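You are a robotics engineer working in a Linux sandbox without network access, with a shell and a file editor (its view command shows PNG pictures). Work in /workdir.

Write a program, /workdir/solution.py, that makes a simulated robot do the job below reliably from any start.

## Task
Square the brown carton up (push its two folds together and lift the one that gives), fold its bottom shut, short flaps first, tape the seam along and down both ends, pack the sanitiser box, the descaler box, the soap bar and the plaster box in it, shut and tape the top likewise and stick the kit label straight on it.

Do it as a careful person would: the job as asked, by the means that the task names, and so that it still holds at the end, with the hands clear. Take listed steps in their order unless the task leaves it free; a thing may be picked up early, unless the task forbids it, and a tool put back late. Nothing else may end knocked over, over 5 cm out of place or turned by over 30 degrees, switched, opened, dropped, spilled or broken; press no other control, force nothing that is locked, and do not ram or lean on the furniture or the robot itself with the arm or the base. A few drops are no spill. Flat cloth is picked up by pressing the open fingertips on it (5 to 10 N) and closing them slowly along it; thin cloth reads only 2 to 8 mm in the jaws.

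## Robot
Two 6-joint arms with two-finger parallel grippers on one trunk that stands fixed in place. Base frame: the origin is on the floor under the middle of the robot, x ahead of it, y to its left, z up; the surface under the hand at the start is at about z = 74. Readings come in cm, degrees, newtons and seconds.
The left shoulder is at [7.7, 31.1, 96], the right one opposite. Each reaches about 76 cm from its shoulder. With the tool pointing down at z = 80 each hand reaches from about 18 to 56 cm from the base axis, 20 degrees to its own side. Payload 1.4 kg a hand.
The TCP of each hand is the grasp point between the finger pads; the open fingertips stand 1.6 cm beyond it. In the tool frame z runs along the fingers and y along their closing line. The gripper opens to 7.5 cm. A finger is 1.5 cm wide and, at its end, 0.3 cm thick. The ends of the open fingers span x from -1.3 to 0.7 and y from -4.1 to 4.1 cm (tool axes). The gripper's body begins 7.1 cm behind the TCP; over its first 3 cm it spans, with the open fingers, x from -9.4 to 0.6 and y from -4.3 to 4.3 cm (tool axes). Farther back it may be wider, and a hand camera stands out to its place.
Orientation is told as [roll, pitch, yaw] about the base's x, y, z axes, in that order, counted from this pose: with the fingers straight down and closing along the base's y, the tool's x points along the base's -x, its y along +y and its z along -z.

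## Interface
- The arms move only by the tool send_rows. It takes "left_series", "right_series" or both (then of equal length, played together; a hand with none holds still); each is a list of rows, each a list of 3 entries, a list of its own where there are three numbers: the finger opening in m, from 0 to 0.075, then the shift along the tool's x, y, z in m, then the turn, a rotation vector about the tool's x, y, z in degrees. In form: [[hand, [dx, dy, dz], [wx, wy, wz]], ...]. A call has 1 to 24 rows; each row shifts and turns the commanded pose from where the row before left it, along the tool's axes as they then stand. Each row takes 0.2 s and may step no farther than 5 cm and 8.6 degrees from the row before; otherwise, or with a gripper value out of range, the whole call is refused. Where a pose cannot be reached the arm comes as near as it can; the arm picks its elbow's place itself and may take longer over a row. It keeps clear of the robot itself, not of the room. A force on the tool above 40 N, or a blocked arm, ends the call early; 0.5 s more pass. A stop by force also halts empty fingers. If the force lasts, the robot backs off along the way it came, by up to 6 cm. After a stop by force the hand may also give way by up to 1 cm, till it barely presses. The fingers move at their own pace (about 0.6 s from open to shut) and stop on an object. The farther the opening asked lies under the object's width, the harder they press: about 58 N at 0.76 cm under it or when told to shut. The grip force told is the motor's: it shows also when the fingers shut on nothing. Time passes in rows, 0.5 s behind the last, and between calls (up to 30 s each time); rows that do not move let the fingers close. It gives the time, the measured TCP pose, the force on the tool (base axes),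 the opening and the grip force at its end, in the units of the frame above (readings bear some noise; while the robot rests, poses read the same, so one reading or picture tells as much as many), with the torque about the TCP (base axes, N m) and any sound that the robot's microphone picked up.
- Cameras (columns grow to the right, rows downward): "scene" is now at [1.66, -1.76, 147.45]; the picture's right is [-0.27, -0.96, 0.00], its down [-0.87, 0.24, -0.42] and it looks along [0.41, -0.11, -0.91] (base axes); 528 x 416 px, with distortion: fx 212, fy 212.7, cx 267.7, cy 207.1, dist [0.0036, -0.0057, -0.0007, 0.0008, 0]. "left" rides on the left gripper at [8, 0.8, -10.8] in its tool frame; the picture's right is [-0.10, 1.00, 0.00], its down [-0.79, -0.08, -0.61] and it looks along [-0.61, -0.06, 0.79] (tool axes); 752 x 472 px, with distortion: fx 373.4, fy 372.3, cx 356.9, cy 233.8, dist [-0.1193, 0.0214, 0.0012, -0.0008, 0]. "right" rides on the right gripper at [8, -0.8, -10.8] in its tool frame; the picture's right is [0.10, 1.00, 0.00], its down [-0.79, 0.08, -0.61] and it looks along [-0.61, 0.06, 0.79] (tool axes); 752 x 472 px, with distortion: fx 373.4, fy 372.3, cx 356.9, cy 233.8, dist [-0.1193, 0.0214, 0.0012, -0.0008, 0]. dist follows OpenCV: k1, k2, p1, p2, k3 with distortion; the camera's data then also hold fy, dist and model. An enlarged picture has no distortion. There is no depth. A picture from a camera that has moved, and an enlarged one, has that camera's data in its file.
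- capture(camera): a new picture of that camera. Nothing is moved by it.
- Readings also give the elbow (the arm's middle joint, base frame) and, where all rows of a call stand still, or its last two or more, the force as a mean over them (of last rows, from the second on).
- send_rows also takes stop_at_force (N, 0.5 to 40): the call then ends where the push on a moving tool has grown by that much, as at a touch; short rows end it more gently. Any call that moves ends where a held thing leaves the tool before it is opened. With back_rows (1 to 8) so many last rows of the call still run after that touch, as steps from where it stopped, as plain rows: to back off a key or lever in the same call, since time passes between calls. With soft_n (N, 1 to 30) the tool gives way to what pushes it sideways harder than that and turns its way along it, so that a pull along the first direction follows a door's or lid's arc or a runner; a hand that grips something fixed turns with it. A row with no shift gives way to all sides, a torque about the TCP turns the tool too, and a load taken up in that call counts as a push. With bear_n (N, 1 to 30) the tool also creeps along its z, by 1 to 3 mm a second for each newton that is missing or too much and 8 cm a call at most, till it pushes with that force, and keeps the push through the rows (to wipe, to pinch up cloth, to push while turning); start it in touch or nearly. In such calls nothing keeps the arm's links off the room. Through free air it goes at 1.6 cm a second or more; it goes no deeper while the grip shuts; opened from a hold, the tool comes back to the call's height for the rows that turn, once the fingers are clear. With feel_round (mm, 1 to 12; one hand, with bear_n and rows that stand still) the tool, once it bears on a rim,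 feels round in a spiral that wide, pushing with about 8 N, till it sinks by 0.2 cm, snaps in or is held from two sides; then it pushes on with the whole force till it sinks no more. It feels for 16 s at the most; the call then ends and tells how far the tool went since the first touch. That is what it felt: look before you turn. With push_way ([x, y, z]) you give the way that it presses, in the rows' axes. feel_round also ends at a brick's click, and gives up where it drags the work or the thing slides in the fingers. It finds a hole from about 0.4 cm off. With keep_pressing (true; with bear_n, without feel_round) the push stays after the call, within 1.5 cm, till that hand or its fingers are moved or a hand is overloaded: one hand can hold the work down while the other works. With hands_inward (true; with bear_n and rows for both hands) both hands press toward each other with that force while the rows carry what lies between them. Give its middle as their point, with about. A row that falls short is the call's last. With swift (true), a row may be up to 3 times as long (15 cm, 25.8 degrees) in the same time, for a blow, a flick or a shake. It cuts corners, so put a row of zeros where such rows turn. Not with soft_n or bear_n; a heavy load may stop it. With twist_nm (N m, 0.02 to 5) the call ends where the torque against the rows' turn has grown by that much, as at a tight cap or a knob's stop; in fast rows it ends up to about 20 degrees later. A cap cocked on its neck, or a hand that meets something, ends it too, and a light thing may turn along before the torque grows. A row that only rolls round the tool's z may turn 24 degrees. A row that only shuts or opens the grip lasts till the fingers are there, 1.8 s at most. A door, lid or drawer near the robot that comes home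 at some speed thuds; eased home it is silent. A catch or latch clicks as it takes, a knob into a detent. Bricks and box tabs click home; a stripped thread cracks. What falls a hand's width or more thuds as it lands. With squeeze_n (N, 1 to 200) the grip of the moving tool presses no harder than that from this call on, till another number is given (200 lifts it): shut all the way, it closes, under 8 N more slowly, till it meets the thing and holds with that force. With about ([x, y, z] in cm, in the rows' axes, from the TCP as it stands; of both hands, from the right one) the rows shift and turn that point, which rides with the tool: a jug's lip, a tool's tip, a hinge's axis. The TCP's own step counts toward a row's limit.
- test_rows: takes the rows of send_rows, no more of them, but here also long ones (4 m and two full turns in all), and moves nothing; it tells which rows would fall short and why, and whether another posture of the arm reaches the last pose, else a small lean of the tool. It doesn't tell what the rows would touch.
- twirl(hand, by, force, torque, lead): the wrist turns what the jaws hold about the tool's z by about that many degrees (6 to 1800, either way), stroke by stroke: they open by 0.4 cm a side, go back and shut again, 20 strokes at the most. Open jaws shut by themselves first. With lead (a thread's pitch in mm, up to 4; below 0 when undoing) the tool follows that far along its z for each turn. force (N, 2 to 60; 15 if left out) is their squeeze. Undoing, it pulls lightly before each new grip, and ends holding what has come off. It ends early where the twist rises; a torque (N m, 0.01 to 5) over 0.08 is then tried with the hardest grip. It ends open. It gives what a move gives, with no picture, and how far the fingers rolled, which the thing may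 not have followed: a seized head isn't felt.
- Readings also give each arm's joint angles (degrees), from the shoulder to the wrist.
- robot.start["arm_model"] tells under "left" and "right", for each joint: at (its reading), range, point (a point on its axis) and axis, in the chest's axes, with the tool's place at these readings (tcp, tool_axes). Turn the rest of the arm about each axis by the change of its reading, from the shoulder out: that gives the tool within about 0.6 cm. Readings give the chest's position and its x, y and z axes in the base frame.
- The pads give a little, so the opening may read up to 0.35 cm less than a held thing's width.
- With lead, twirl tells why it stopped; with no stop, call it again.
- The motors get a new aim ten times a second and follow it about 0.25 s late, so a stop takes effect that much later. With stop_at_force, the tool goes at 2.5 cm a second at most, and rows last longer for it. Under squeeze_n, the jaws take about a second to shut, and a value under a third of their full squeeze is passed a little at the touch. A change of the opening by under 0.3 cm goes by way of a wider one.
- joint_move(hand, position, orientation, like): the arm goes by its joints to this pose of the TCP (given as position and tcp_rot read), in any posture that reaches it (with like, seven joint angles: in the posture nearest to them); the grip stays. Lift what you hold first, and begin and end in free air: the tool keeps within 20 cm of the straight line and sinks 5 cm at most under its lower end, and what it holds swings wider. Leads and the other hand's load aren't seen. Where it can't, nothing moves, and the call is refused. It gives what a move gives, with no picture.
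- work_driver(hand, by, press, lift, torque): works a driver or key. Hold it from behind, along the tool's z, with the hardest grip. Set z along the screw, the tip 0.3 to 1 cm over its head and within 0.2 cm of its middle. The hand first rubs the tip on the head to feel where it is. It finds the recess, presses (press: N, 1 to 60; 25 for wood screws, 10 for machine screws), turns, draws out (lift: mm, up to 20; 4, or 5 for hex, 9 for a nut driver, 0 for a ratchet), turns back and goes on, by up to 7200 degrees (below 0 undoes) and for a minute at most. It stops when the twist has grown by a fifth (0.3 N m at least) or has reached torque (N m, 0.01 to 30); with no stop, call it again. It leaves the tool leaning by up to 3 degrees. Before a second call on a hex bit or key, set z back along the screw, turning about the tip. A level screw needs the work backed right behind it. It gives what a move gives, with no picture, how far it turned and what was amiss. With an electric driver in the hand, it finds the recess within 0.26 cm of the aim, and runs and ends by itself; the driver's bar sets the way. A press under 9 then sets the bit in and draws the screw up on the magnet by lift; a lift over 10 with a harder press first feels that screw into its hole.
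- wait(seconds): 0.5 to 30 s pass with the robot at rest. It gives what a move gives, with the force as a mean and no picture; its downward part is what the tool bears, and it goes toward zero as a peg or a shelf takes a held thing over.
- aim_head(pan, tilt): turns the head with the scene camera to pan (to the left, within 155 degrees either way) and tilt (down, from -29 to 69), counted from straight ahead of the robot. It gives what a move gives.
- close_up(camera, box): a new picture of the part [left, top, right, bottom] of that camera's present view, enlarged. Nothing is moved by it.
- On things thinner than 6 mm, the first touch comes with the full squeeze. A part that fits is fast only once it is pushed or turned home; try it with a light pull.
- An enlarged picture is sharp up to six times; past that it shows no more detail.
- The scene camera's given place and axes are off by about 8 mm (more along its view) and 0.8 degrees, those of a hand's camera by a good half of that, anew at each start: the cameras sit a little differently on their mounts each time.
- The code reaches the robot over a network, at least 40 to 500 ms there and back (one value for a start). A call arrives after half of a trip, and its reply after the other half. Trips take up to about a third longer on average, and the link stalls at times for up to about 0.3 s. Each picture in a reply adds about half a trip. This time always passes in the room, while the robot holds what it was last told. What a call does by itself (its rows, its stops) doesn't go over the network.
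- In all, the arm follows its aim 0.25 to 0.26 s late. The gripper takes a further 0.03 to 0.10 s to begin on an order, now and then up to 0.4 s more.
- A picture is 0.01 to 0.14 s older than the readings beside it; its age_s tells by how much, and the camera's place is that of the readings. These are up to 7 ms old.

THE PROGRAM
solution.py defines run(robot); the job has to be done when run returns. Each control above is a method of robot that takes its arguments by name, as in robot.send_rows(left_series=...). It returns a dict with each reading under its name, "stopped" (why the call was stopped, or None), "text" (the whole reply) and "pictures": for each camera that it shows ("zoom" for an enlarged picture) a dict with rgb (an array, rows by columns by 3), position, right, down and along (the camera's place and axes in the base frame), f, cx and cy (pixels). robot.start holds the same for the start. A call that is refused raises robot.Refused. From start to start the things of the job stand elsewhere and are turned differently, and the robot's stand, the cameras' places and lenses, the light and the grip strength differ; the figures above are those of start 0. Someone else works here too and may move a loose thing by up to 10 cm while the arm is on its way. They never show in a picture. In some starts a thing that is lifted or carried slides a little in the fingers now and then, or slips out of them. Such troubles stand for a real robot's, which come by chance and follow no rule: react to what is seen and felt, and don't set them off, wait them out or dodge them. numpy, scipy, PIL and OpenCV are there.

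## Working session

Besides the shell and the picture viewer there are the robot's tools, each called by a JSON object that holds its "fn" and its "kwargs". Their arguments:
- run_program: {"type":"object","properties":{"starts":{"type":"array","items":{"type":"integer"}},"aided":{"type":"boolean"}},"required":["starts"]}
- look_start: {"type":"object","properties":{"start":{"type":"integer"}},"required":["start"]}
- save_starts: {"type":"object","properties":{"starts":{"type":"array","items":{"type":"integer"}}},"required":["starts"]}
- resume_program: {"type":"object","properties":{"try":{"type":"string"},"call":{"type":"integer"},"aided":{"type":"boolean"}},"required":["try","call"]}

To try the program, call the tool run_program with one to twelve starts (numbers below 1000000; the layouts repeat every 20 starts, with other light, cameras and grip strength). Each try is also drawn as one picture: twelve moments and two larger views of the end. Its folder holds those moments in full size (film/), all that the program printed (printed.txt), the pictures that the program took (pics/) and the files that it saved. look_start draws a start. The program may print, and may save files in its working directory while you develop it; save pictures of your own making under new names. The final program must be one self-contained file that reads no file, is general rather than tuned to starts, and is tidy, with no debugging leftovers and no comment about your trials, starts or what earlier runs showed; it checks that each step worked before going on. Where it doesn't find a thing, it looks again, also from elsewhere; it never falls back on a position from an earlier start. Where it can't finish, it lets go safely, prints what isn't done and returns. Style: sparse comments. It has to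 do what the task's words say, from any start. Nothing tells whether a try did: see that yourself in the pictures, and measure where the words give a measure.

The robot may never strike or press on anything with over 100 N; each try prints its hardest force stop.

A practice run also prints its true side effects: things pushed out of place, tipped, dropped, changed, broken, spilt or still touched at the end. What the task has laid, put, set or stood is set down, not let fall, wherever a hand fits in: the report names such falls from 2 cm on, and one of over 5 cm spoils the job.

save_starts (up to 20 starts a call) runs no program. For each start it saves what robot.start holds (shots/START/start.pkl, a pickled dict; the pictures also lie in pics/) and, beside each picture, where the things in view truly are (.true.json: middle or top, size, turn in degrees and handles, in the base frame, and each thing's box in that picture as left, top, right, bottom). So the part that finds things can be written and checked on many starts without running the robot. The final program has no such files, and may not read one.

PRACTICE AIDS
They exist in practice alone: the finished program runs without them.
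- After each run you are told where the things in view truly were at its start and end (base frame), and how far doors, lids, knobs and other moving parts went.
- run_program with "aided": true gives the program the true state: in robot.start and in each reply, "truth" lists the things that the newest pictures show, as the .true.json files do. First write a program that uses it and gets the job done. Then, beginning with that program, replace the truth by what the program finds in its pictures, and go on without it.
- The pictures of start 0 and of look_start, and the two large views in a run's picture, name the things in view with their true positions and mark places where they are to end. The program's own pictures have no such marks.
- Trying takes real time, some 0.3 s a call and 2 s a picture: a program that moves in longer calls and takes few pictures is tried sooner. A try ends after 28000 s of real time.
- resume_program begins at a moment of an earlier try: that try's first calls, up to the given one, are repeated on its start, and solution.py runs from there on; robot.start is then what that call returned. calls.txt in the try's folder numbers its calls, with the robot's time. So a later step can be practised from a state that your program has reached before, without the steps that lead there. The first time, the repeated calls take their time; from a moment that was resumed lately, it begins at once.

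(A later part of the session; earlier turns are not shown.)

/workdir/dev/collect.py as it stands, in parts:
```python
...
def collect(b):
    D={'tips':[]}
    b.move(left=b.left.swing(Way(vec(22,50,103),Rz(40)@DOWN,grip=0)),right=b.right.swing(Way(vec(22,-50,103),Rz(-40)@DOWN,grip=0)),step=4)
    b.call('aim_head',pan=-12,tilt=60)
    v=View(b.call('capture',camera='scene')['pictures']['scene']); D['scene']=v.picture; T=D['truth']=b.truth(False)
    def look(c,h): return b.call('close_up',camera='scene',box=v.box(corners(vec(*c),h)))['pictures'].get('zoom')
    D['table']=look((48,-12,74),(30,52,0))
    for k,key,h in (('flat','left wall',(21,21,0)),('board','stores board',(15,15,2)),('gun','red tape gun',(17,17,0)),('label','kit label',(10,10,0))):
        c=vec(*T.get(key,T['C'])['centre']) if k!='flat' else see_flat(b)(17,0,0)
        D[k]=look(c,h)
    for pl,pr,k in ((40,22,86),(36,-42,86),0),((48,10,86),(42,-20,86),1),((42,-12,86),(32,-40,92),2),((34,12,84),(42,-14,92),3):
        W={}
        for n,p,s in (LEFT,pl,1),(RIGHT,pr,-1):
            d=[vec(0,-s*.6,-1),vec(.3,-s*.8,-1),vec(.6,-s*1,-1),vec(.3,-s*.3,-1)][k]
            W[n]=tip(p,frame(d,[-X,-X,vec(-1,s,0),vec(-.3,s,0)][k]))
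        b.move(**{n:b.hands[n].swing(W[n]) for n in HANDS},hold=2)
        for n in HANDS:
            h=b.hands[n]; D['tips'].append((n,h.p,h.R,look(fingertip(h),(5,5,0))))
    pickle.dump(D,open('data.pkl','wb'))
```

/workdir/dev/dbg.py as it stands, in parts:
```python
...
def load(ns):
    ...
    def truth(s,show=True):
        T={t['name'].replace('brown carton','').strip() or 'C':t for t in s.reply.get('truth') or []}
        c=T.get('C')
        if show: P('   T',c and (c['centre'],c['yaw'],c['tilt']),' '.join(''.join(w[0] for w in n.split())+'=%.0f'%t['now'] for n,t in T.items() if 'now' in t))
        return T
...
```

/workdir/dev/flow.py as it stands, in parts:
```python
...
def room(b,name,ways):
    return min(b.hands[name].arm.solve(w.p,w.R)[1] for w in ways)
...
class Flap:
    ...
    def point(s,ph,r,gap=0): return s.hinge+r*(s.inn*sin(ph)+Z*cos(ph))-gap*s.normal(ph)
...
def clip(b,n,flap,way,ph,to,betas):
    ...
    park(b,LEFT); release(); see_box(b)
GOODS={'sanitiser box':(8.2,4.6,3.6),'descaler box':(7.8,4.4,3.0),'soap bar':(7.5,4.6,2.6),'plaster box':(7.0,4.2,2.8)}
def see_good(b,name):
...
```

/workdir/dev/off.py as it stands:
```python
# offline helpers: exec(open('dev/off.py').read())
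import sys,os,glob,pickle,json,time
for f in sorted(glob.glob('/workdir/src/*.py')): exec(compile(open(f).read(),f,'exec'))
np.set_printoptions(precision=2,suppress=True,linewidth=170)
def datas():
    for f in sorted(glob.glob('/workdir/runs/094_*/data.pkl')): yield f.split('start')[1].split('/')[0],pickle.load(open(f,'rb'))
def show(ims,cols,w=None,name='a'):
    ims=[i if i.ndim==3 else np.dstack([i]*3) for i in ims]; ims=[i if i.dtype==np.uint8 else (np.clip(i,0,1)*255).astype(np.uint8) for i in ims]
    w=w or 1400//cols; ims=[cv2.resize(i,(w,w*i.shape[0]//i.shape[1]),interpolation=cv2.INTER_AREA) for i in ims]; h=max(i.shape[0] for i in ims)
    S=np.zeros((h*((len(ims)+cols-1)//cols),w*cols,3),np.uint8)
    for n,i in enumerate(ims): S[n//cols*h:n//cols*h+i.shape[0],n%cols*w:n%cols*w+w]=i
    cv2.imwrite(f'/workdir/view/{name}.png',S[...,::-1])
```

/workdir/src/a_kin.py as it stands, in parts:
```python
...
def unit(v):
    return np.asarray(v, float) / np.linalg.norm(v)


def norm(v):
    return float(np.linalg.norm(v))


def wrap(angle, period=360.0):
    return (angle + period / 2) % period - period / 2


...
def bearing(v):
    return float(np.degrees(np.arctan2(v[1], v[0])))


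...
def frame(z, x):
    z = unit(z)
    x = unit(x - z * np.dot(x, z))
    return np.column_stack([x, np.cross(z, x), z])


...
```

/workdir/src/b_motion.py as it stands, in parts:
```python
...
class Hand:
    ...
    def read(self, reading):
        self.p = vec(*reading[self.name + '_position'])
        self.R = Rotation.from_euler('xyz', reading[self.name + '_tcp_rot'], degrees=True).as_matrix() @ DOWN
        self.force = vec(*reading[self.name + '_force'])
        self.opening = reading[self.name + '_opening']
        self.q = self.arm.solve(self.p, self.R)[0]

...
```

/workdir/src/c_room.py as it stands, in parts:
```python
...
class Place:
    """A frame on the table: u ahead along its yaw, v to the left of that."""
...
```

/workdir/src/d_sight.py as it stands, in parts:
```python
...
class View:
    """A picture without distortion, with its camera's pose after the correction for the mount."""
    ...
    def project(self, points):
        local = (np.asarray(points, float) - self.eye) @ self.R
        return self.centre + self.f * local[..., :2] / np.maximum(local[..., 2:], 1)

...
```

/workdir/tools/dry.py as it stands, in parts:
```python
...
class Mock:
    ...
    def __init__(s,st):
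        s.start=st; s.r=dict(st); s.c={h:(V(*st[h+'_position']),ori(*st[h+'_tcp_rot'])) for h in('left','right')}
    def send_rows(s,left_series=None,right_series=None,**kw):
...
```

```bash
cd /workdir; python3 - <<'EOF'
exec(open('/workdir/dev/off.py').read())
for k in range(20):
    for f in glob.glob(f'/workdir/shots/{k}/pics/*.true.json'):
        for t in json.load(open(f))['things']:
            if t['name'] in('carton leaflet',) or (t['name']=='label feeder' and k<2): print(k,{a:b for a,b in t.items() if a not in('name','box')})
ims=[]
for k,D in datas():
    v=View(D['table']); xs,ys=np.mgrid[90:10:-.3,50:-80:-.3]
    px=v.project(np.dstack([xs,ys,xs*0+74])).astype(np.float32)
    ims.append(cv2.remap(v.rgb,px[...,0],px[...,1],cv2.INTER_LINEAR))
show(ims,3,430)
EOF
```

```text
1 {'centre': [47.5, -2.1, 77.7], 'size': [12.0, 11.8, 7.5], 'yaw': -97.0, 'tilt': 0, 'foot_top_z': [74.0, 81.5]}
1 {'centre': [47.5, -2.1, 77.7], 'size': [12.0, 11.8, 7.5], 'yaw': -97.0, 'tilt': 0, 'foot_top_z': [74.0, 81.5]}
1 {'centre': [47.5, -2.1, 77.7], 'size': [12.0, 11.8, 7.5], 'yaw': -97.0, 'tilt': 0, 'foot_top_z': [74.0, 81.5]}
```

View /workdir/view/a.png

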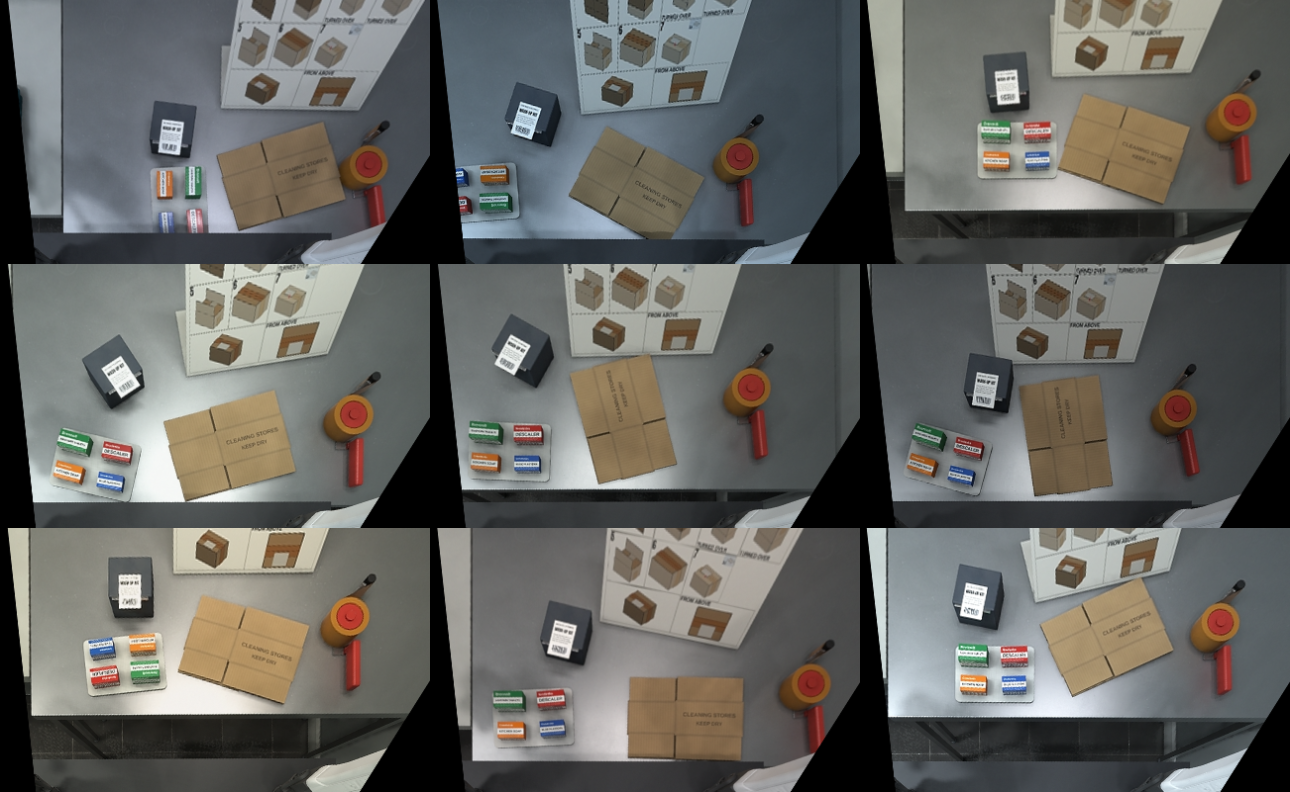

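```bash
cd /workdir; cat > src/d_sight.py <<'EOF'


# ---------------------------------------------------------------- pictures

# hue, its spread, least and most saturation
CARD, TAPE = (31, 13, 0.26, 0.58), (29, 13, 0.58, 2)
RED, GREEN, BLUE, ORANGE = (2, 12, 0.45, 2), (140, 30, 0.33, 2), (220, 22, 0.45, 2), (25, 11, 0.56, 2)


def step(x, width):
    return np.clip(0.5 + x / width, 0, 1)


def cuboid(centre, R, half):
    return centre + np.array([(i, j, k) for i in (-1, 1) for j in (-1, 1) for k in (-1, 1)]) * half @ R.T


def climb(score, start, steps, rounds=2):
    """The nearby values with the highest score."""
    best = np.array(start, float)
    for k in range(rounds):
        simplex = best + np.vstack([0 * best, np.diag(steps) * (-0.5) ** k])
        best = optimize.minimize(lambda x: -score(x), best, method='Nelder-Mead',
                                 options={'initial_simplex': simplex, 'maxfev': 45 * len(best), 'xatol': 0.03,
                                          'fatol': np.inf}).x
    return best


def white_of(rgb):
    """The colour that grey has in a picture of a mostly grey room."""
    pixels = np.asarray(rgb, float).reshape(-1, 3)
    pixels = pixels[(pixels.min(axis=1) > 40) & (pixels.max(axis=1) < 245)]
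    return np.median(pixels / pixels.mean(axis=1, keepdims=True), axis=0)


class View:
    """A picture, with its colour cast taken out and its camera's pose corrected for the mount."""

    def __init__(self, picture, mount=np.zeros(6), white=1.0):
        self.picture = picture
        self.rgb = cv2.GaussianBlur((np.asarray(picture['rgb']) / white / 255).astype(np.float32), (0, 0), 0.7)
        self.hue, self.saturation, self.value = cv2.split(cv2.cvtColor(self.rgb, cv2.COLOR_RGB2HSV))
        self.light = np.log(self.rgb.mean(axis=2) + 0.03)
        self.clear = np.ones_like(self.light)
        self.size = vec(*self.light.shape[::-1])
        self.f, self.centre = picture['f'], vec(picture['cx'], picture['cy'])
        self.remount(mount)

    def remount(self, mount):
        axes = frame(vec(*self.picture['along']), vec(*self.picture['right']))
        self.eye, self.R = self.picture['position'] + axes @ mount[:3], axes @ rot(mount[3:])
        return self

    def project(self, points):
        local = (np.asarray(points, float) - self.eye) @ self.R
        return self.centre + self.f * local[..., :2] / np.maximum(local[..., 2:], 1)

    def scale(self, point):
        """Pixels for each cm at this point."""
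        return self.f / max(1, (point - self.eye) @ self.R[:, 2])

    def lift(self, pixels, z):
        """The points at this height that are seen at these pixels."""
        rays = ((np.asarray(pixels, float) - self.centre) / self.f) @ self.R[:, :2].T + self.R[:, 2]
        return self.eye + rays * (z - self.eye[2]) / rays[..., 2:]

    def box(self, points):
        """The part of the picture round these points, in the picture's own shape."""
        pixels = self.project(points)
        low, high = pixels.min(axis=0), pixels.max(axis=0)
        half = min(0.5, ((high - low) / self.size).max() / 2) * self.size
        middle = np.clip((low + high) / 2, half, self.size - half)
        return np.r_[middle - half, middle + half].round().astype(int).tolist()

    def tint(self, colour):
        hue, spread, least, most = colour
        return (step(spread - abs(wrap(self.hue - hue)), 6) * step(self.saturation - least, 0.1)
                * step(most - self.saturation, 0.1) * step(self.value - 0.09, 0.04)).astype(np.float32)

    def sample(self, image, points):
        pixels = self.project(points)
        return ndimage.map_coordinates(image, [pixels[..., 1], pixels[..., 0]], order=1)

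    def cover(self, solids):
        """The pixels that these convex solids, each given by its corners, take up."""
        canvas = np.zeros(self.light.shape, np.uint8)
        for corners in solids:
            hull = cv2.convexHull(np.clip(16 * self.project(corners), -1e6, 1e6).round().astype(np.int32))
            cv2.fillConvexPoly(canvas, hull, 1, shift=4)
        return canvas

    def hide(self, solids=(), balls=()):
        canvas = self.cover(solids)
        for ball in balls:
            cv2.circle(canvas, self.project(ball[:3]).astype(int).tolist(), int(ball[3] * self.scale(ball[:3])), 1, -1)
        self.clear[canvas > 0] = 0

    def total(self, image, solids):
        canvas = self.cover(solids)
        return cv2.mean(image, canvas)[0] * cv2.countNonZero(canvas)

    def share(self, mask, solids):
        """How much of what can be seen of these solids lies in the mask."""
        return self.total(mask * self.clear, solids) / max(1, self.total(self.clear, solids))

    def blobs(self, mask, z, join=0.5, thin=0.3):
        """The patches of a mask, largest first, each as its area in cm2 and its pixels."""
        scale = self.scale(self.lift(self.size / 2, z))
        mask = (mask * self.clear > 0.5).astype(np.uint8)
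        for operation, width in (cv2.MORPH_CLOSE, join), (cv2.MORPH_OPEN, thin):
            kernel = cv2.getStructuringElement(cv2.MORPH_ELLIPSE, (int(width * scale) | 1,) * 2)
            mask = cv2.morphologyEx(mask, operation, kernel)
        _, labels, stats, centres = cv2.connectedComponentsWithStats(mask)
        return [(stats[k, 4] / self.scale(self.lift(centres[k], z)) ** 2, np.argwhere(labels == k)[:, ::-1])
                for k in 1 + np.argsort(-stats[1:, 4])[:8]]

    def patch(self, pixels):
        """The mask of the hull of these pixels."""
        canvas = np.zeros_like(self.light)
        return cv2.fillConvexPoly(canvas, cv2.convexHull(pixels.astype(np.int32)), 1)

    def centred(self, solids_of, pose, pixels, z):
        """The pose (x, y, ...) shifted so that its solids lie over these pixels."""
        target = self.lift(pixels.mean(axis=0), z)
        pose = np.r_[target[:2], pose[2:]]
        moments = cv2.moments(self.cover(solids_of(pose)))
        if moments['m00']:
            pose[:2] += (target - self.lift(vec(moments['m10'], moments['m01']) / moments['m00'], z))[:2]
        return pose

    def edges(self):
        """A function that tells how clear an edge runs through points along given ways, from 0 to 1."""
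        scale = self.scale(self.lift(self.size / 2, TABLE + 8))
        smooth = cv2.GaussianBlur(self.light, (0, 0), 0.08 * scale)
        gy, gx = (scale * g for g in np.gradient(smooth))
        tensor = [cv2.GaussianBlur(g, (0, 0), 0.16 * scale) for g in (gx * gx, gx * gy, gy * gy)]
        tensor = np.dstack(tensor + [self.clear])

        def strength(points, ways):
            pixels = self.project(points)
            along = self.project(points + ways) - pixels
            length = np.linalg.norm(along, axis=1) + 1e-6
            c, s = along.T / length
            xx, xy, yy, clear = cv2.remap(tensor, pixels[None].astype(np.float32), None, cv2.INTER_LINEAR)[0].T
            across = np.sqrt(np.maximum(0, (xx - yy) * (s * s - c * c) - 4 * xy * s * c))
            return across / (across + 0.25), clear * length / scale
        return strength
EOF
cat > src/e_things.py <<'EOF'


# ---------------------------------------------------------------- the carton

NEAR, PORT, FAR, STARBOARD = range(4)
LYING, INVERTED, UPRIGHT = 'lying', 'inverted', 'upright'
LONG, SHORT, FLAP = 10.17, 7.17, 7.15


class Carton(Place):
    """The carton about its middle: u along its long walls, corner the angle between two walls, and the
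    flaps' angles (0 straight, 90 shut) at the end that is up or, when it lies, to the right of u."""

    def __init__(self, stance, values):
        super().__init__(values[:2], values[2])
        self.stance, self.values = stance, np.array(values, float)
        self.corner, self.flaps = values[3], self.values[4:]
        self.axes = self.R @ Rx(90 * (stance == LYING))
        height = {LYING: 0.3 + SHORT * sin(self.corner), INVERTED: 12.2, UPRIGHT: 5.25}[stance]
        self.middle = self.o + height * Z
        self.rim = height + 5.05
        self.top = self.rim + 0.2

    def changed(self, place=None, corner=None, flaps=(), stance=None):
        values = self.values.copy()
        if place:
            values[:3] = *place.o[:2], place.yaw
        if corner:
            values[3] = corner
        for side, angle in dict(flaps).items():
            values[4 + side] = angle
        return Carton(stance or self.stance, values)

    def panels(self):
        """Four walls and their flaps, each as a corner and its two sides."""
        s, t = LONG * X, SHORT * vec(cos(self.corner), sin(self.corner), 0)
        corners = [-s - t, t - s, s + t, s - t, -s - t]
        panels = []
        for side, angle in enumerate(self.flaps):
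            first, run = corners[side], corners[side + 1] - corners[side]
            way, rim = unit(run), 4.7 + 0.35 * (side % 2)
            inward = vec(way[1], -way[0], 0)
            panels += [(first - 5.05 * Z, run, (5.05 + rim) * Z),
                       (first + 0.35 * way + rim * Z, run - 0.7 * way, FLAP * (inward * sin(angle) + Z * cos(angle)))]
            if self.stance != UPRIGHT:
                panels.append((first + 0.35 * way - 5.05 * Z, run - 0.7 * way, (4.95 - rim - FLAP + 0.1) * Z * -1 * -1
                               if False else -(rim + FLAP - 5.05) * Z))
        panels = np.array(panels) @ self.axes.T
        panels[:, 0] += self.middle
        return panels

    def solids(self, panels=None):
        panels = self.panels() if panels is None else panels
        normals = np.cross(panels[:, 1], panels[:, 2])
        normals *= 0.18 / np.linalg.norm(normals, axis=1, keepdims=True)
        faces = np.array([(1, 0, 0), (1, 1, 0), (1, 0, 1), (1, 1, 1)]) @ panels
        return np.concatenate([faces + normals[:, None], faces - normals[:, None]], axis=1)

    def blocks(self):
        return [Block(first + (a + b) / 2, frame(np.cross(a, b), a), vec(norm(a) / 2, norm(b) / 2, 0.2))
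                for first, a, b in self.panels()]

    def lines(self, eye, panels):
        """Points on the panels' edges that show from the eye, each with its piece of the edge."""
        t = (np.arange(7) + 0.5) / 7
        mix = np.array([(1, a, b) for a, b in zip(np.r_[t, 0 * t, 0 * t + 1], np.r_[0 * t + 1, t, t])])
        points = (mix @ panels).reshape(-1, 3)
        ways = panels[:, [1] * 7 + [2] * 14].reshape(-1, 3) / 7
        rays = (eye - points) / np.linalg.norm(eye - points, axis=1, keepdims=True)
        dual = np.linalg.inv(np.stack([panels[:, 1], panels[:, 2], np.cross(panels[:, 1], panels[:, 2])], axis=1))
        start, slope = (points - panels[:, :1]) @ dual, rays @ dual
        reach = -start[..., 2] / (slope[..., 2] + 1e-12)
        hit = start[..., :2] + reach[..., None] * slope[..., :2]
        shown = ~((reach > 0.45) & (abs(hit - 0.5) < 0.5).all(axis=2)).any(axis=0)
        return points[shown], ways[shown]


class CartonFit:
    """Fits the carton's outline and edges to one picture."""

    STEPS = vec(0.7, 0.7, 3, 3, 8, 8, 8, 8)

    def __init__(self, view):
        self.view = view
        self.card, self.tape = view.tint(CARD), view.tint(TAPE)
        self.evidence = (2 * self.card + self.tape - 1) * view.clear
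        self.strength = view.edges()

    def score(self, carton):
        panels = carton.panels()
        strength, length = self.strength(*carton.lines(self.view.eye, panels))
        outline = self.view.total(self.evidence, carton.solids(panels)) / self.view.scale(carton.middle) ** 2
        return outline + 0.8 * (strength - 0.3) @ length

    def polish(self, carton, free, rounds=2):
        def made(x):
            values = carton.values.copy()
            values[free] = x
            return Carton(carton.stance, values)
        return made(climb(lambda x: self.score(made(x)), carton.values[free], self.STEPS[free], rounds))

    def search(self, guess, yaws):
        """The guess at each of these yaws, laid over the largest patch of card."""
        z = guess.middle[2]
        return [Carton(guess.stance, self.view.centred(lambda pose: Carton(guess.stance, pose).solids(),
                                                       np.r_[0, 0, yaw, guess.values[3:]], pixels, z))
                for _, pixels in self.view.blobs(self.card, z, 3.5)[:1] for yaw in yaws]

    def fit(self, guess, flaps=(), corners=(), yaws=()):
        """The best fit; flaps tells for each flap that may have moved the range of its angle."""
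        flaps = dict(flaps)
        guesses = [guess.changed(corner=corner) for corner in corners] or [guess]
        guesses += [found for one in guesses for found in self.search(one, yaws)]
        best = max((self.polish(one, [0, 1, 2], 1) for one in sorted(guesses, key=self.score)[-3:]), key=self.score)
        free = [0, 1, 2] + [3] * (best.corner > 10) + [4 + side for side in flaps]
        for _ in range(2):
            for side, (low, high) in flaps.items():
                best = max((best.changed(flaps={side: angle}) for angle in np.arange(low, high + 1, 5)), key=self.score)
            best = self.polish(best, free)
        return best

    def match(self, carton):
        """How much of the fitted outline is card, and how much of the card round it is in that outline."""
        brown, solids = np.maximum(self.card, self.tape), carton.solids()
        inside = self.view.total(self.card * self.view.clear, solids)
        around = self.view.total(self.card * self.view.clear, [carton.middle + 1.25 * (s - carton.middle) for s in solids]
                                 + list(solids))
        return min(self.view.share(brown, solids), inside / max(1, around))


# ---------------------------------------------------------------- the other things

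GOODS = {'sanitiser box': (GREEN, vec(8.2, 4.6, 3.6)), 'descaler box': (RED, vec(7.8, 4.4, 3.0)),
         'soap bar': (ORANGE, vec(7.5, 4.6, 2.6)), 'plaster box': (BLUE, vec(7.0, 4.2, 2.8))}
CIRCLE = np.array([(cos(a), sin(a), 0) for a in range(0, 360, 15)])
GUN_HANDLE = cuboid(vec(0.1, 0, 0), np.eye(3), vec(6.2, 1.1, 1.5))
GUN_ROLL = np.vstack([vec(12.7, 2.6, w) + 5.4 * CIRCLE for w in (-2.4, 2.4)])
GUN_ROLLER = vec(23.3, -3.2, 0)
GUN_HEIGHT = 2.9
LABEL = np.array([(a, b, 0) for a in (-4.5, 4.5) for b in (-3, 3)], float)
LABEL_HEIGHT = 7.5


def fit_outline(view, mask, solids_of, pixels, z, yaws):
    """The x, y and yaw at which solids best fill a patch of a mask, and how well they do."""
    evidence = (2 * mask - 1) * view.clear

    def score(pose):
        return view.total(evidence, solids_of(pose))
    start = max((view.centred(solids_of, vec(0, 0, yaw), pixels, z) for yaw in yaws), key=score)
    pose = climb(score, start, (0.5, 0.5, 4), 3)
    inside = view.total(mask * view.clear, solids_of(pose))
    return pose, min(view.share(mask, solids_of(pose)), inside / len(pixels))


def find_gun(view):
    """The place of the gun's handle, with u toward its roller."""
    def solids(pose):
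        return [vec(*pose[:2], TABLE + GUN_HEIGHT) + part @ Rz(pose[2]).T for part in (GUN_HANDLE, GUN_ROLL)]
    mask = np.maximum(view.tint(RED), view.tint(TAPE))
    for area, pixels in view.blobs(mask, TABLE + GUN_HEIGHT, 1.5)[:2]:
        if area > 60:
            pose, match = fit_outline(view, mask, solids, pixels, TABLE + GUN_HEIGHT, range(0, 360, 10))
            if match > 0.8 and view.share(view.tint(RED), solids(pose)[:1]) > 0.7:
                return Place(pose, wrap(pose[2]))
    return None


def find_good(view, name, floor):
    """The block that one of the goods fills, lying on any of its faces at this height."""
    colour, size = GOODS[name]
    best = (0.78, None)
    for area, pixels in view.blobs(view.tint(colour), floor + 2, 2.6):
        if not 8 < area < 70:
            continue
        mask = view.patch(pixels)
        if (mask * (view.saturation < 0.2)).sum() < 0.05 * mask.sum():
            continue
        for doubt, half in (0, size / 2), (0.04, size[[0, 2, 1]] / 2), (0.04, size[[1, 2, 0]] / 2):
            def block(pose):
                return Block(vec(*pose[:2], floor + half[2]), Rz(pose[2]), half)
            pose, match = fit_outline(view, mask, lambda pose: [cuboid(*block(pose))], np.argwhere(mask * view.clear)[:, ::-1],
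                                      floor + half[2], range(0, 180, 15))
            best = max(best, (match - doubt, block(pose)), key=lambda pair: pair[0])
    return best[1]


def find_label(view):
    """The place of the label on its feeder, with u from its free end into the feeder."""
    z = TABLE + LABEL_HEIGHT
    scale = view.scale(view.lift(view.size / 2, z))
    dark = step(np.median(view.light) - 0.3 - view.light, 0.2) * view.tint((220, 50, 0.08, 0.5))
    for area, pixels in view.blobs(dark, z, 0.5, 0.8):
        if not 50 < area < 260:
            continue
        feeder = view.patch(pixels)
        level = np.mean(np.percentile(view.light[feeder > 0], (30, 95))) + 0.35
        near = cv2.dilate(feeder, np.ones((int(3 * scale),) * 2))
        for size, sheet in view.blobs(step(view.light - level, 0.2) * (view.saturation < 0.2) * near, z, 1.2, 1.5):
            if 30 < size < 80 and feeder[tuple(sheet.mean(axis=0).astype(int)[::-1])]:
                pose, match = fit_outline(view, view.patch(sheet), lambda pose: [vec(*pose[:2], z) + LABEL @ Rz(pose[2]).T],
                                          sheet, z, range(0, 180, 10))
                inward = bearing(view.lift(pixels.mean(axis=0), z - 1)[:2] - pose[:2])
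                if match > 0.75:
                    return Place(pose, wrap(inward + wrap(pose[2] - inward, 180)))
    return None
EOF
python3 - <<'EOF'
s=open('/workdir/src/e_things.py').read()
a=s.index("                panels.append((first + 0.35 * way - 5.05"); b=s.index("        panels = np.array(panels) @")
s=s[:a]+"                panels.append((first + 0.35 * way - 5.05 * Z, run - 0.7 * way, (5.05 - rim - FLAP) * Z))\n"+s[b:]
open('/workdir/src/e_things.py','w').write(s)
EOF
cat > tools/t1.py <<'EOF'
exec(open('/workdir/dev/off.py').read())
def truth(k,D):
    T={}
    for f in glob.glob(f'/workdir/shots/{k}/pics/*.true.json'):
        for t in json.load(open(f))['things']: T[t['name'].replace('brown carton','').strip() or 'C']=t
    return T|D['truth']
PLATE=[cuboid(vec(0,0,86),np.eye(3),vec(16.5,31,3.5))]
OUT={}
for k,D in datas():
    T=truth(k,D); w=white_of(D['scene']['rgb']); V=lambda key:View(D[key],white=w); t0=time.time(); obs=[]
    v=V('table'); v.hide(PLATE); F=CartonFit(v); c=F.fit(Carton(LYING,[0,0,0,3.5,0,0,0,0]),yaws=range(0,360,10))
    v2=V('flat'); v2.hide(PLATE); F2=CartonFit(v2); c2=F2.fit(c); other=F2.polish(c2.changed(Place(c2.o,c2.yaw+180)),[0,1,2])
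    tc=vec(*T['C']['centre'])+7.17*Rz(T['C']['yaw'])@X
    line=f"{k:>2} flat {(c.o-tc)[:2]} {(c2.o-tc)[:2]} {wrap(c2.yaw-T['C']['yaw']):.1f} m{F2.match(c2):.2f} d{F2.score(c2)-F2.score(other):.0f}"
    g=find_gun(v); g2=find_gun(V('gun')); tg=T.get('red tape gun')
    line+=f" gun {g and g.o[:2]} {g2 and tg and (g2.o-tg['handles'][0])[:2]} {g2 and tg and round(g2.yaw-tg['yaw'],1)}"
    l=find_label(v); l2=find_label(V('label')); tl=T['kit label']
    line+=f" lab {l and (l.o-tl['centre'])[:2]} {l2 and (l2.o-tl['centre'])[:2]} {l2 and round(l2.yaw-tl['yaw']-90,1)}"
    print(line); line='    '
    for n in GOODS:
        b=find_good(v,n,74.8); b2=find_good(V('board'),n,74.8)
        for x in b,b2: line+=' -' if x is None else f" {(x.centre-T[n]['centre'])[:2].round(1)}{wrap(bearing(x.R[:,0])-T[n]['yaw'],180):.0f}{'' if x.half[2]==GOODS[n][1][2]/2 else '!'}"
    print(line,round(time.time()-t0,1))
EOF
python3 tools/t1.py
```

```text
Traceback (most recent call last):
  File "/workdir/tools/t1.py", line 11, in <module>
    v=V('table'); v.hide(PLATE); F=CartonFit(v); c=F.fit(Carton(LYING,[0,0,0,3.5,0,0,0,0]),yaws=range(0,360,10))
                                                   ~~~~~^^^^^^^^^^^^^^^^^^^^^^^^^^^^^^^^^^^^^^^^^^^^^^^^^^^^^^^^
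  File "/workdir/src/e_things.py", line 114, in fit
    free = [0, 1, 2] + [3] * (best.corner > 10) + [4 + side for side in flaps]
                       ~~~~^~~~~~~~~~~~~~~~~~~~
TypeError: can't multiply sequence by non-int of type 'numpy.bool'
```

```bash
cd /workdir; sed -i 's/\[3\] \* (best.corner > 10)/([3] if best.corner > 10 else [])/' src/e_things.py; python3 tools/t1.py
```

```text
 1 flat [0.47 0.51] [0.4  0.39] -179.8 m0.97 d7 gun [ 25.61 -61.46] [0.75 0.93] -0.9 lab [ 1.48 -0.2 ] [ 0.11 -0.05] -0.9
     [-0.9  0.2]5! [0.5 0.1]0 - - [ 0.4 -0.1]1 - - - 5.2
11 flat [-1.16 -0.03] [-1.12 -0.02] -0.2 m0.96 d18 gun [ 27.46 -43.75] [-1.08  0.27] -0.7 lab None [-1.35 -0.39] -0.6
     [-1.  -0.4]-1! [-1.  -0.6]-3! [-0.7 -0. ]-8! [-1.  -0.8]-0! [-1.4 -0.6]-1! [-1.4 -0.9]0! [-0.5 -0.3]-16! [-1.  -0.3]-5 6.2
12 flat [-0.79  0.6 ] [-0.91  0.51] -0.4 m0.96 d9 gun [ 39.94 -63.02] [-0.39  0.56] 0.5 lab None [-1.5   0.17] -0.3
     - - - [-1.1  0.3]-0 [-1.4  0.2]3! - - [-0.8  0.3]-12! 6.9
14 flat [-0.32  1.89] [-0.22  1.89] -0.4 m0.98 d41 gun [ 28.68 -55.28] [0.29 1.08] -0.2 lab None [0.46 2.52] -0.9
     [-0.  3.]0! [0.  3.1]-1 [-0.2  2.5]1! [-0.2  2.6]-1 [-0.3  3.1]-2 [-0.5  3.1]0 [-0.8  2.4]1! [-0.4  2.6]-1 7.0
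15 flat [-0.59  1.01] [-0.63  1.  ] 0.6 m0.99 d37 gun [ 36.91 -47.68] [-0.17  0.9 ] 0.2 lab None [-0.17  1.38] 0.5
     [-0.2  1.8]-9 [-0.6  1.2]-1! [-0.5  1.4]2! [-0.6  1.1]-0! [-0.5  1.8]-7 [-0.6  1.6]-0 [-0.6  1.2]-0! [-0.7  1. ]0! 7.2
19 flat [-0.61  0.23] [-0.66  0.18] 0.1 m0.95 d3 gun [ 31.31 -47.56] [-0.49  1.  ] -1.0 lab None [ 0.13 -0.28] 0.1
     [-0.6 -0.3]-1! [-0.7 -0.6]0! [-0.7 -0.4]1! [-0.7 -0.5]-0! [-0.4 -0.2]-4 [-0.6 -0.3]-4 [-0.6 -0.5]2! [-0.4 -0.3]-6 6.4
 3 flat [ 1.25 -0.3 ] [ 1.14 -0.29] 0.2 m0.97 d17 gun [ 46.52 -54.46] [ 1.69 -0.29] -0.2 lab None [ 1.04 -0.49] 0.3
     - [ 1.  -0.4]-1 - - - - - - 4.9
 5 flat [0.5  0.49] [0.47 0.54] -1.0 m0.98 d13 gun [ 27.79 -64.39] [0.75 0.22] -1.0 lab None [0.7  0.45] 0.5
     - [0.7 0.5]-2! [0.7 0.6]-3! [0.7 0.5]3! [0.4 0.2]2! [0.9 0.6]2 [0.7 0.5]-2! [0.7 0.4]0! 6.1
 9 flat [-0.08  0.89] [-0.14  0.84] -178.8 m0.97 d12 gun [ 45.15 -57.64] [0.14 1.58] -0.3 lab None [-0.22  0.23] -0.8
     - - - - [-0.2  0.3]3! - - - 4.3
```

```bash
cd /workdir; cat > tools/t2.py <<'EOF'
exec(open('/workdir/tools/t1.py').read().split('OUT={}')[0])
ims=[]
for k,D in datas():
    if k not in('1','11','15'): continue
    T=truth(k,D); w=white_of(D['scene']['rgb']); v=View(D['board'],white=w); im=(np.clip(v.rgb*1.3,0,1)*255).astype(np.uint8)
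    for n,(col,size) in GOODS.items():
        for area,px in v.blobs(v.tint(col),76.8,2.6)[:1]:
            cv2.polylines(im,[cv2.convexHull(px.astype(np.int32))],True,(255,255,0),1); print(k,n,round(area))
        b=find_good(v,n,74.8)
        if b: cv2.polylines(im,[cv2.convexHull(v.project(cuboid(*b)).astype(np.int32))],True,(255,0,255),1)
    ims.append(im)
show(ims,3,500)
EOF
python3 tools/t2.py | paste - - - -
```

```text
1 sanitiser box 20	1 descaler box 2	1 soap bar 20	11 sanitiser box 44
11 descaler box 41	11 soap bar 36	11 plaster box 34	15 sanitiser box 44
15 descaler box 36	15 soap bar 40	15 plaster box 32	
```

View /workdir/view/a.png

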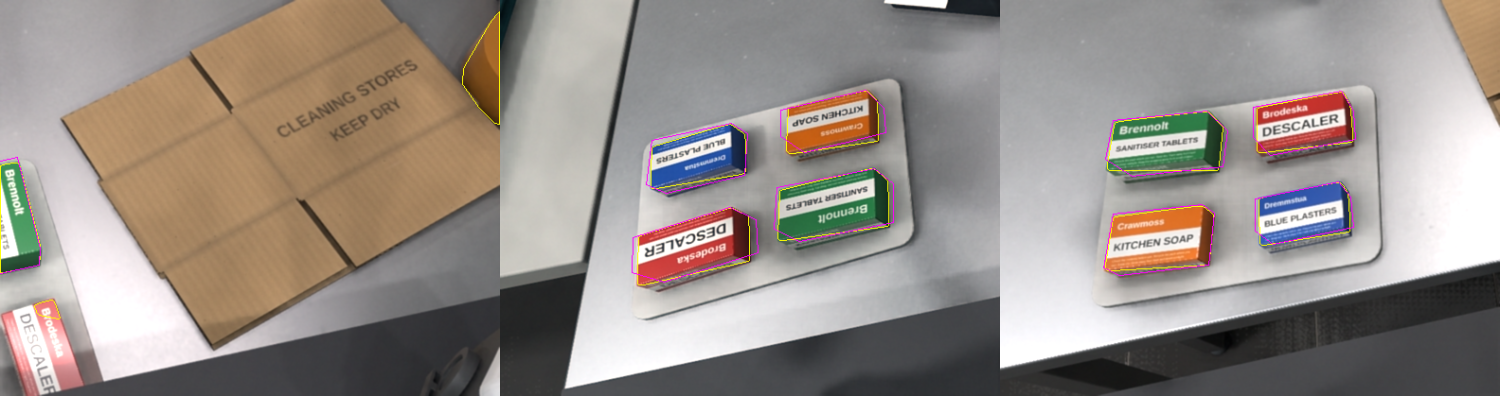

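```bash
cd /workdir; python3 - <<'EOF'
s=open('src/d_sight.py').read()
s=s.replace('''# hue, its spread, least and most saturation
CARD, TAPE = (31, 13, 0.26, 0.58), (29, 13, 0.58, 2)
RED, GREEN, BLUE, ORANGE = (2, 12, 0.45, 2), (140, 30, 0.33, 2), (220, 22, 0.45, 2), (25, 11, 0.56, 2)
''','''# hue, its spread, least and most saturation, and a chroma that is enough under a highlight
CARD, TAPE, SLATE = (31, 13, 0.24, 0.58, 9), (29, 13, 0.58, 2, 9), (220, 40, 0.14, 0.5, 9)
RED, GREEN = (0, 14, 0.45, 2, 0.17), (140, 30, 0.33, 2, 0.1)
BLUE, ORANGE = (220, 22, 0.45, 2, 0.17), (24, 11, 0.56, 2, 0.36)
GREY = 0.42
''')
s=s.replace("return np.median(pixels / pixels.mean(axis=1, keepdims=True), axis=0)","light = pixels.mean(axis=1, keepdims=True)\n    return np.median(pixels / light, axis=0) * np.median(light) / GREY")
s=s.replace("white=1.0","white=255.0").replace("/ white / 255)","/ white)")
s=s.replace('''        hue, spread, least, most = colour
        return (step(spread - abs(wrap(self.hue - hue)), 6) * step(self.saturation - least, 0.1)
                * step(most - self.saturation, 0.1) * step(self.value - 0.09, 0.04)).astype(np.float32)''','''        hue, spread, least, most, chroma = colour
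        strong = np.maximum(step(self.saturation - least, 0.08), step(self.saturation * self.value - chroma, 0.04))
        return (step(spread - abs(wrap(self.hue - hue)), 6) * strong * step(most - self.saturation, 0.08)
                * step(self.value - 0.07, 0.04)).astype(np.float32)''')
s=s.replace('''    def patch(self''','''    def plan(self, image, xs, ys):
        """An image laid out on the table's plane."""
        return self.sample(image, np.dstack(np.meshgrid(xs, ys, TABLE, indexing='ij')).reshape(len(xs), len(ys), 3))

    def patch(self''') if False else s
open('src/d_sight.py','w').write(s)
s=open('src/e_things.py').read()
s=s[:s.index('def fit_outline')]+'''def fit_outline(view, mask, solids_of, pixels, z, yaws, core_of=None):
    """The x, y and yaw at which solids best hold a patch of a mask and their core is best filled by it,
    and how well that is so."""
    core_of = core_of or solids_of
    inside, outside = mask * view.clear, (1 - mask) * view.clear

    def score(pose):
        return view.total(inside, solids_of(pose)) - view.total(outside, core_of(pose))
    start = max((view.centred(solids_of, vec(0, 0, yaw), pixels, z) for yaw in yaws), key=score)
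    pose = climb(score, start, (0.5, 0.5, 4), 3)
    return pose, min(view.share(mask, core_of(pose)), view.total(inside, solids_of(pose)) / len(pixels))


def find_flat(view):
    """The flat carton; the slots between its flaps tell which way round it lies."""
    fit = CartonFit(view)
    carton = fit.fit(Carton(LYING, (0, 0, 0, 3.5, 0, 0, 0, 0)), yaws=range(0, 180, 10))

    def slots(one):
        lines = np.array([[one(a, side * b, 1.1) for side in (-1, 1) for b in range(6, 12)]
                          for a in np.arange(-3.8, -1.9, 0.1)])
        return view.sample(view.light, lines).mean(axis=1).min()
    carton = min(carton, carton.changed(Place(carton.o, wrap(carton.yaw + 180))), key=slots)
    return carton if fit.match(carton) > 0.85 else None


def find_gun(view):
    """The place of the gun's handle, with u toward its roller."""
    def solids(pose):
        return [vec(*pose[:2], TABLE + GUN_HEIGHT) + part @ Rz(pose[2]).T for part in (GUN_HANDLE, GUN_ROLL)]
    mask = np.maximum(view.tint(RED), view.tint(TAPE))
    for area, pixels in view.blobs(mask, TABLE + GUN_HEIGHT, 1.5)[:2]:
        if area > 60:
            pose, match = fit_outline(view, mask, solids, pixels, TABLE + GUN_HEIGHT, range(0, 360, 10))
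            if match > 0.8 and view.share(view.tint(RED), solids(pose)[:1]) > 0.7:
                return Place(pose, wrap(pose[2]))
    return None


def find_good(view, name, floor):
    """The block that one of the goods fills, if it lies at this height."""
    colour, size = GOODS[name]

    def block(pose):
        return Block(vec(*pose[:2], floor + size[2] / 2), Rz(pose[2]), size / 2)
    best = (0.8, None)
    for area, pixels in view.blobs(view.tint(colour), floor + 2, 2.6):
        mask = view.patch(pixels) * view.clear
        if 8 < area < 70 and (mask * (view.saturation < 0.2) * (view.value > GREY)).sum() > 0.06 * mask.sum():
            pose, match = fit_outline(view, mask, lambda pose: [cuboid(*block(pose))], np.argwhere(mask)[:, ::-1],
                                      floor + size[2], range(0, 180, 15), lambda pose: [cuboid(*block(pose))[1::2]])
            best = max(best, (match, block(pose)), key=lambda pair: pair[0])
    return best[1]


def feeders(view):
    """The slate blue patches that could be the label's feeder."""
    mask = view.tint(SLATE) * (view.value < GREY)
    return [pixels for area, pixels in view.blobs(mask, TABLE + LABEL_HEIGHT, 0.5, 1) if 40 < area < 260]


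def fit_label(view, sheet, z, dip=0.0):
    """The x, y and yaw of a label that shows at these pixels, and how well it fits them."""
    mask = view.patch(sheet) * view.clear
    return fit_outline(view, mask, lambda pose: [vec(*pose[:2], z) + LABEL @ (Rz(pose[2]) @ Ry(dip)).T],
                       np.argwhere(mask)[:, ::-1], z, range(-90, 90, 10))


def find_label(view):
    """The place of the label on its feeder, with u from its free end into the feeder."""
    z = TABLE + LABEL_HEIGHT
    for pixels in feeders(view):
        feeder = view.patch(pixels)
        paper = step(view.light - np.percentile(view.light[feeder > 0], 95) + 0.22, 0.1) * (view.saturation < 0.2)
        near = cv2.dilate(feeder, np.ones((int(2 * view.scale(view.lift(pixels[0], z))),) * 2))
        for area, sheet in view.blobs(paper * near, z, 1.2, 1.5):
            if 30 < area < 80:
                pose, match = fit_label(view, sheet, z)
                inward = bearing(view.lift(pixels.mean(axis=0), z - 1)[:2] - pose[:2])
                if match > 0.75:
                    return Place(pose, wrap(inward + wrap(pose[2] - inward, 180)))
    return None


def find_step(view, places, half, sign):
    """Of these places, the one across whose v the table's plane best turns bright (sign 1) along u."""
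    across = np.linspace(-half, half, 40)[:, None]

    def contrast(place):
        near, far = (place(a, 0) + across * place.v for a in (-0.7, 0.7))
        seen = view.sample(view.clear, near) * view.sample(view.clear, far)
        return np.mean(seen * np.clip(sign * (view.sample(view.light, far) - view.sample(view.light, near)), -0.2, 0.2))
    best = max(places, key=contrast)
    return best if contrast(best) > 0.08 else None


def find_edge(view, behind):
    """The table's front edge, with u across the table, if it shows this side of a point on the table."""
    return find_step(view, [Place((x, behind[1]), yaw) for x in np.arange(behind[0] - 8, 16, -0.5)
                            for yaw in range(-6, 7, 2)], 30, 1)


def find_leaflet(view):
    """The middle of the foot of the leaflet that stands on the table, found by its drawings of cartons."""
    drawings = [view.lift(pixels, TABLE) for area, pixels in view.blobs(view.tint((27, 14, 0.3, 2, 9)), TABLE, 1, 1.2)
                if 12 < area < 130]
    if len(drawings) < 2:
        return None
    points = np.vstack(sorted(drawings, key=lambda points: points[:, 0].min())[:2])
    x, y = points[:, 0].min(), points[:, 1].mean()
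    return find_step(view, [Place((x - back, y), yaw) for back in np.arange(-3, 9, 0.5) for yaw in range(-30, 31, 2)],
                     16, 1) or Place((x - 4, y), 0)


FINGERTIP = np.array([(x, y * thick, z) for z, thick, back in ((1.6, 0.3, -0.5), (-1.2, 0.65, -3.0))
                      for x in (0.6, back) for y in (-1, 1)])


def find_fingertip(view, p, R, within):
    """The pixel at which the TCP of a shut hand shows, or None."""
    scale = view.scale(p)
    finger = view.cover([p + FINGERTIP @ R.T])
    rim = np.ones((int(0.7 * scale) | 1,) * 2, np.uint8)
    rows, columns = np.indices(finger.shape)
    column, row = view.project(p + 1.6 * R[:, 2])
    near = np.hypot(rows - row, columns - column) < 2.2 * scale
    outside, inside = (cv2.dilate(finger, rim) - finger) * near, (finger - cv2.erode(finger, rim)) * near
    left, top, width, height = cv2.boundingRect(outside)
    kernel = (outside / outside.sum() - inside / inside.sum())[top:top + height, left:left + width]
    dark = step(np.log(0.27) - view.light, 0.5) * step(0.3 - view.saturation, 0.15)
    score = cv2.matchTemplate((1 - dark).astype(np.float32), kernel.astype(np.float32), cv2.TM_CCORR)
    rows, columns = np.indices(score.shape)
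    score[np.hypot(rows - top, columns - left) > within * scale] = 0
    _, best, _, at = cv2.minMaxLoc(score)
    return view.project(p) + at - (left, top) if best > 0.3 else None
'''
open('src/e_things.py','w').write(s)
EOF
cat > tools/t1.py <<'EOF'
exec(open('/workdir/dev/off.py').read())
def truth(k,D):
    T={}
    for f in glob.glob(f'/workdir/shots/{k}/pics/*.true.json'):
        for t in json.load(open(f))['things']: T[t['name'].replace('brown carton','').strip() or 'C']=t
    return T|D['truth']
PLATE=[cuboid(vec(0,0,86),np.eye(3),vec(16.5,31,3.5))]
OUT={}
ims=[]
for k,D in datas():
    T=truth(k,D); w=white_of(D['scene']['rgb']); t0=time.time(); obs=[]
    def V(key): v=View(D[key],white=w); v.hide(PLATE); return v
    v=V('table'); c=find_flat(v); c2=find_flat(V('flat')); tc=vec(*T['C']['centre'])+7.17*Rz(T['C']['yaw'])@X; obs.append((V('flat'),c2.o+Z,vec(*tc[:2],75)))
    line=f"{k:>2} flat {wrap(c.yaw-T['C']['yaw']):.1f} {wrap(c2.yaw-T['C']['yaw']):.1f}"
    g=find_gun(v); g2=find_gun(V('gun')); obs.append((V('gun'),g2(9,2,2.9),Place(T['red tape gun']['handles'][0],T['red tape gun']['yaw'])(9,2,2.9)))
    l2=find_label(V('label')); obs.append((V('label'),l2(0,0,7.5),vec(*T['kit label']['centre']))); line+=f" feeders {len(feeders(v))} lab {l2.yaw-T['kit label']['yaw']-90:.1f}"
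    for n in GOODS:
        for key in 'table','board':
            b=find_good(V(key),n,74.8); line+=' -' if b is None else f" {wrap(bearing(b.R[:,0])-T[n]['yaw'],180):.0f}"
        b=b or find_good(v,n,74.8)
        if b: obs.append((V(key),b.centre,vec(*T[n]['centre'])))
    px=[(u,u.project(seen),true) for u,seen,true in obs]
    def res(m): return np.r_[np.concatenate([(u.remount(m).lift(p,t[2])-t)[:2] for u,p,t in px])/.15,m/vec(.6,.6,.9,.6,.6,.6)]
    m=optimize.least_squares(res,np.zeros(6),loss='soft_l1').x; OUT[k]=m
    v.remount(m); v.hide([cuboid(c.middle,c.R,vec(20,15,1))]+[cuboid(o[2],np.eye(3),vec(6,6,2)) for o in obs[3:]]+[cuboid(g(9,2,3),g.R,vec(18,9,4))])
    e=find_edge(v,c.o); p=find_leaflet(v)
    print(line,'res',(res(m)[:-6]*1.5).round().astype(int),'edge',e and (e.o[0],e.yaw),'leaf',p and (p.o[:2].round(),p.yaw)); line='   tips'
    for n,p_,R,pic in D['tips'][:4]+D['tips'][5:6]:
        u=View(pic,m,w); q=find_fingertip(u,p_,R,3); line+=' -' if q is None else f' {n[0]}{(u.lift(q,p_[2])-p_)[:2].round(1)}'
        if k in('3','14','19'):
            im=(np.clip(u.rgb*1.3,0,1)*255).astype(np.uint8)
            if q is not None: cv2.polylines(im,[cv2.convexHull((u.project(p_+FINGERTIP@R.T)+q-u.project(p_)).astype(np.int32))],True,(255,255,0),2)
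            ims.append(im)
    print(line)
pickle.dump(OUT,open('/workdir/dev/mounts.pkl','wb')); show(ims,5,240)
EOF
python3 tools/t1.py | sed 's/np.float64//g'
```

```text
Traceback (most recent call last):
  File "/workdir/tools/t1.py", line 16, in <module>
    l2=find_label(V('label')); obs.append((V('label'),l2(0,0,7.5),vec(*T['kit label']['centre']))); line+=f" feeders {len(feeders(v))} lab {l2.yaw-T['kit label']['yaw']-90:.1f}"
                                                      ~~^^^^^^^^^
TypeError: 'NoneType' object is not callable
```

View /workdir/view/a.png

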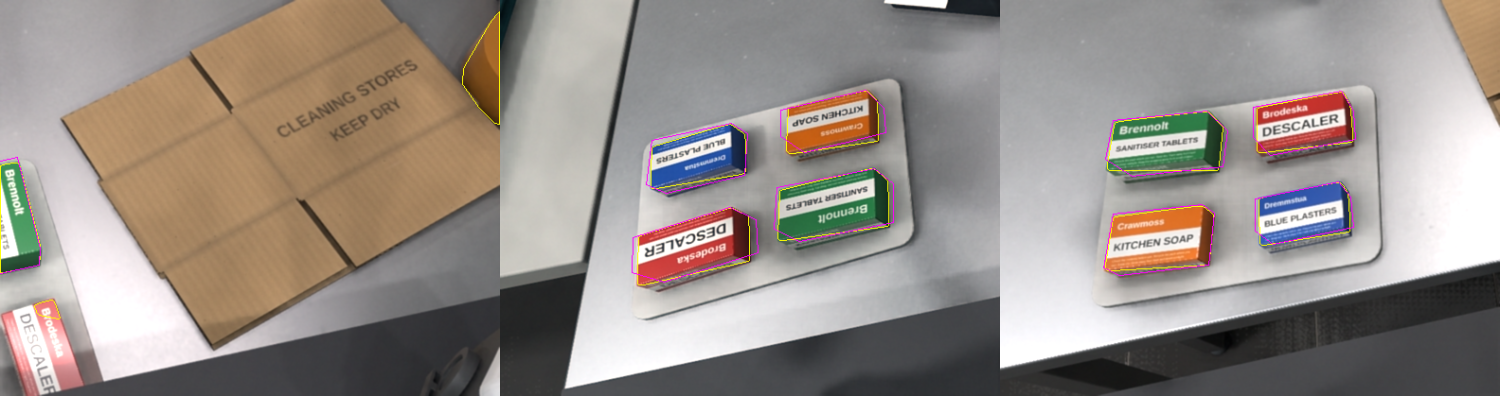

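```bash
cd /workdir; python3 - <<'EOF'
exec(open('/workdir/tools/t1.py').read().split('OUT={}')[0])
for k,D in datas():
    T=truth(k,D); w=white_of(D['scene']['rgb']); v=View(D['label'],white=w); L=Place(T['kit label']['centre'],T['kit label']['yaw']+90)
    f=lambda p:[round(float(v.sample(cv2.medianBlur(im,5),p[None])[0]),2) for im in (v.hue,v.saturation,v.value)]
    print(k,f(L(7.5,0,7.5)),f(L(8,-9,0)),f(L(-3,9,0)),np.percentile(v.value,[90,97]),[(round(a)) for a,p in v.blobs(v.tint(SLATE)*(v.value<GREY),81.5,.5,1)],bool(find_label(v)))
EOF
```

```text
1 [221.94, 0.15, 0.28] [320.07, 0.02, 0.51] [260.51, 0.02, 0.46] [0.72 0.91] [26, 20, 6, 5] False
11 [218.88, 0.15, 0.3] [320.34, 0.02, 0.45] [216.34, 0.02, 0.46] [0.54 0.96] [95] True
12 [217.81, 0.14, 0.29] [314.82, 0.02, 0.44] [232.2, 0.01, 0.46] [0.7  0.95] [10, 6, 6, 4, 4, 1] False
14 [214.75, 0.12, 0.27] [18.24, 0.01, 0.44] [0.0, 0.0, 0.0] [0.62 0.81] [20, 4, 3, 2, 1] False
15 [219.71, 0.12, 0.31] [0.0, 0.0, 0.0] [243.79, 0.01, 0.45] [0.57 0.99] [42, 3, 2, 1] False
19 [215.26, 0.14, 0.28] [25.31, 0.02, 0.51] [229.21, 0.01, 0.46] [0.67 0.93] [17, 10, 6, 5, 5, 2] False
3 [221.35, 0.13, 0.26] [349.31, 0.03, 0.42] [308.82, 0.01, 0.41] [0.68 0.85] [4] False
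5 [219.64, 0.15, 0.32] [14.61, 0.01, 0.55] [229.52, 0.01, 0.5] [0.71 1.03] [13, 5, 2, 2, 2] False
9 [218.05, 0.14, 0.29] [137.37, 0.01, 0.42] [244.26, 0.01, 0.48] [0.61 0.98] [23, 7, 4, 3, 2, 1, 1] False
```

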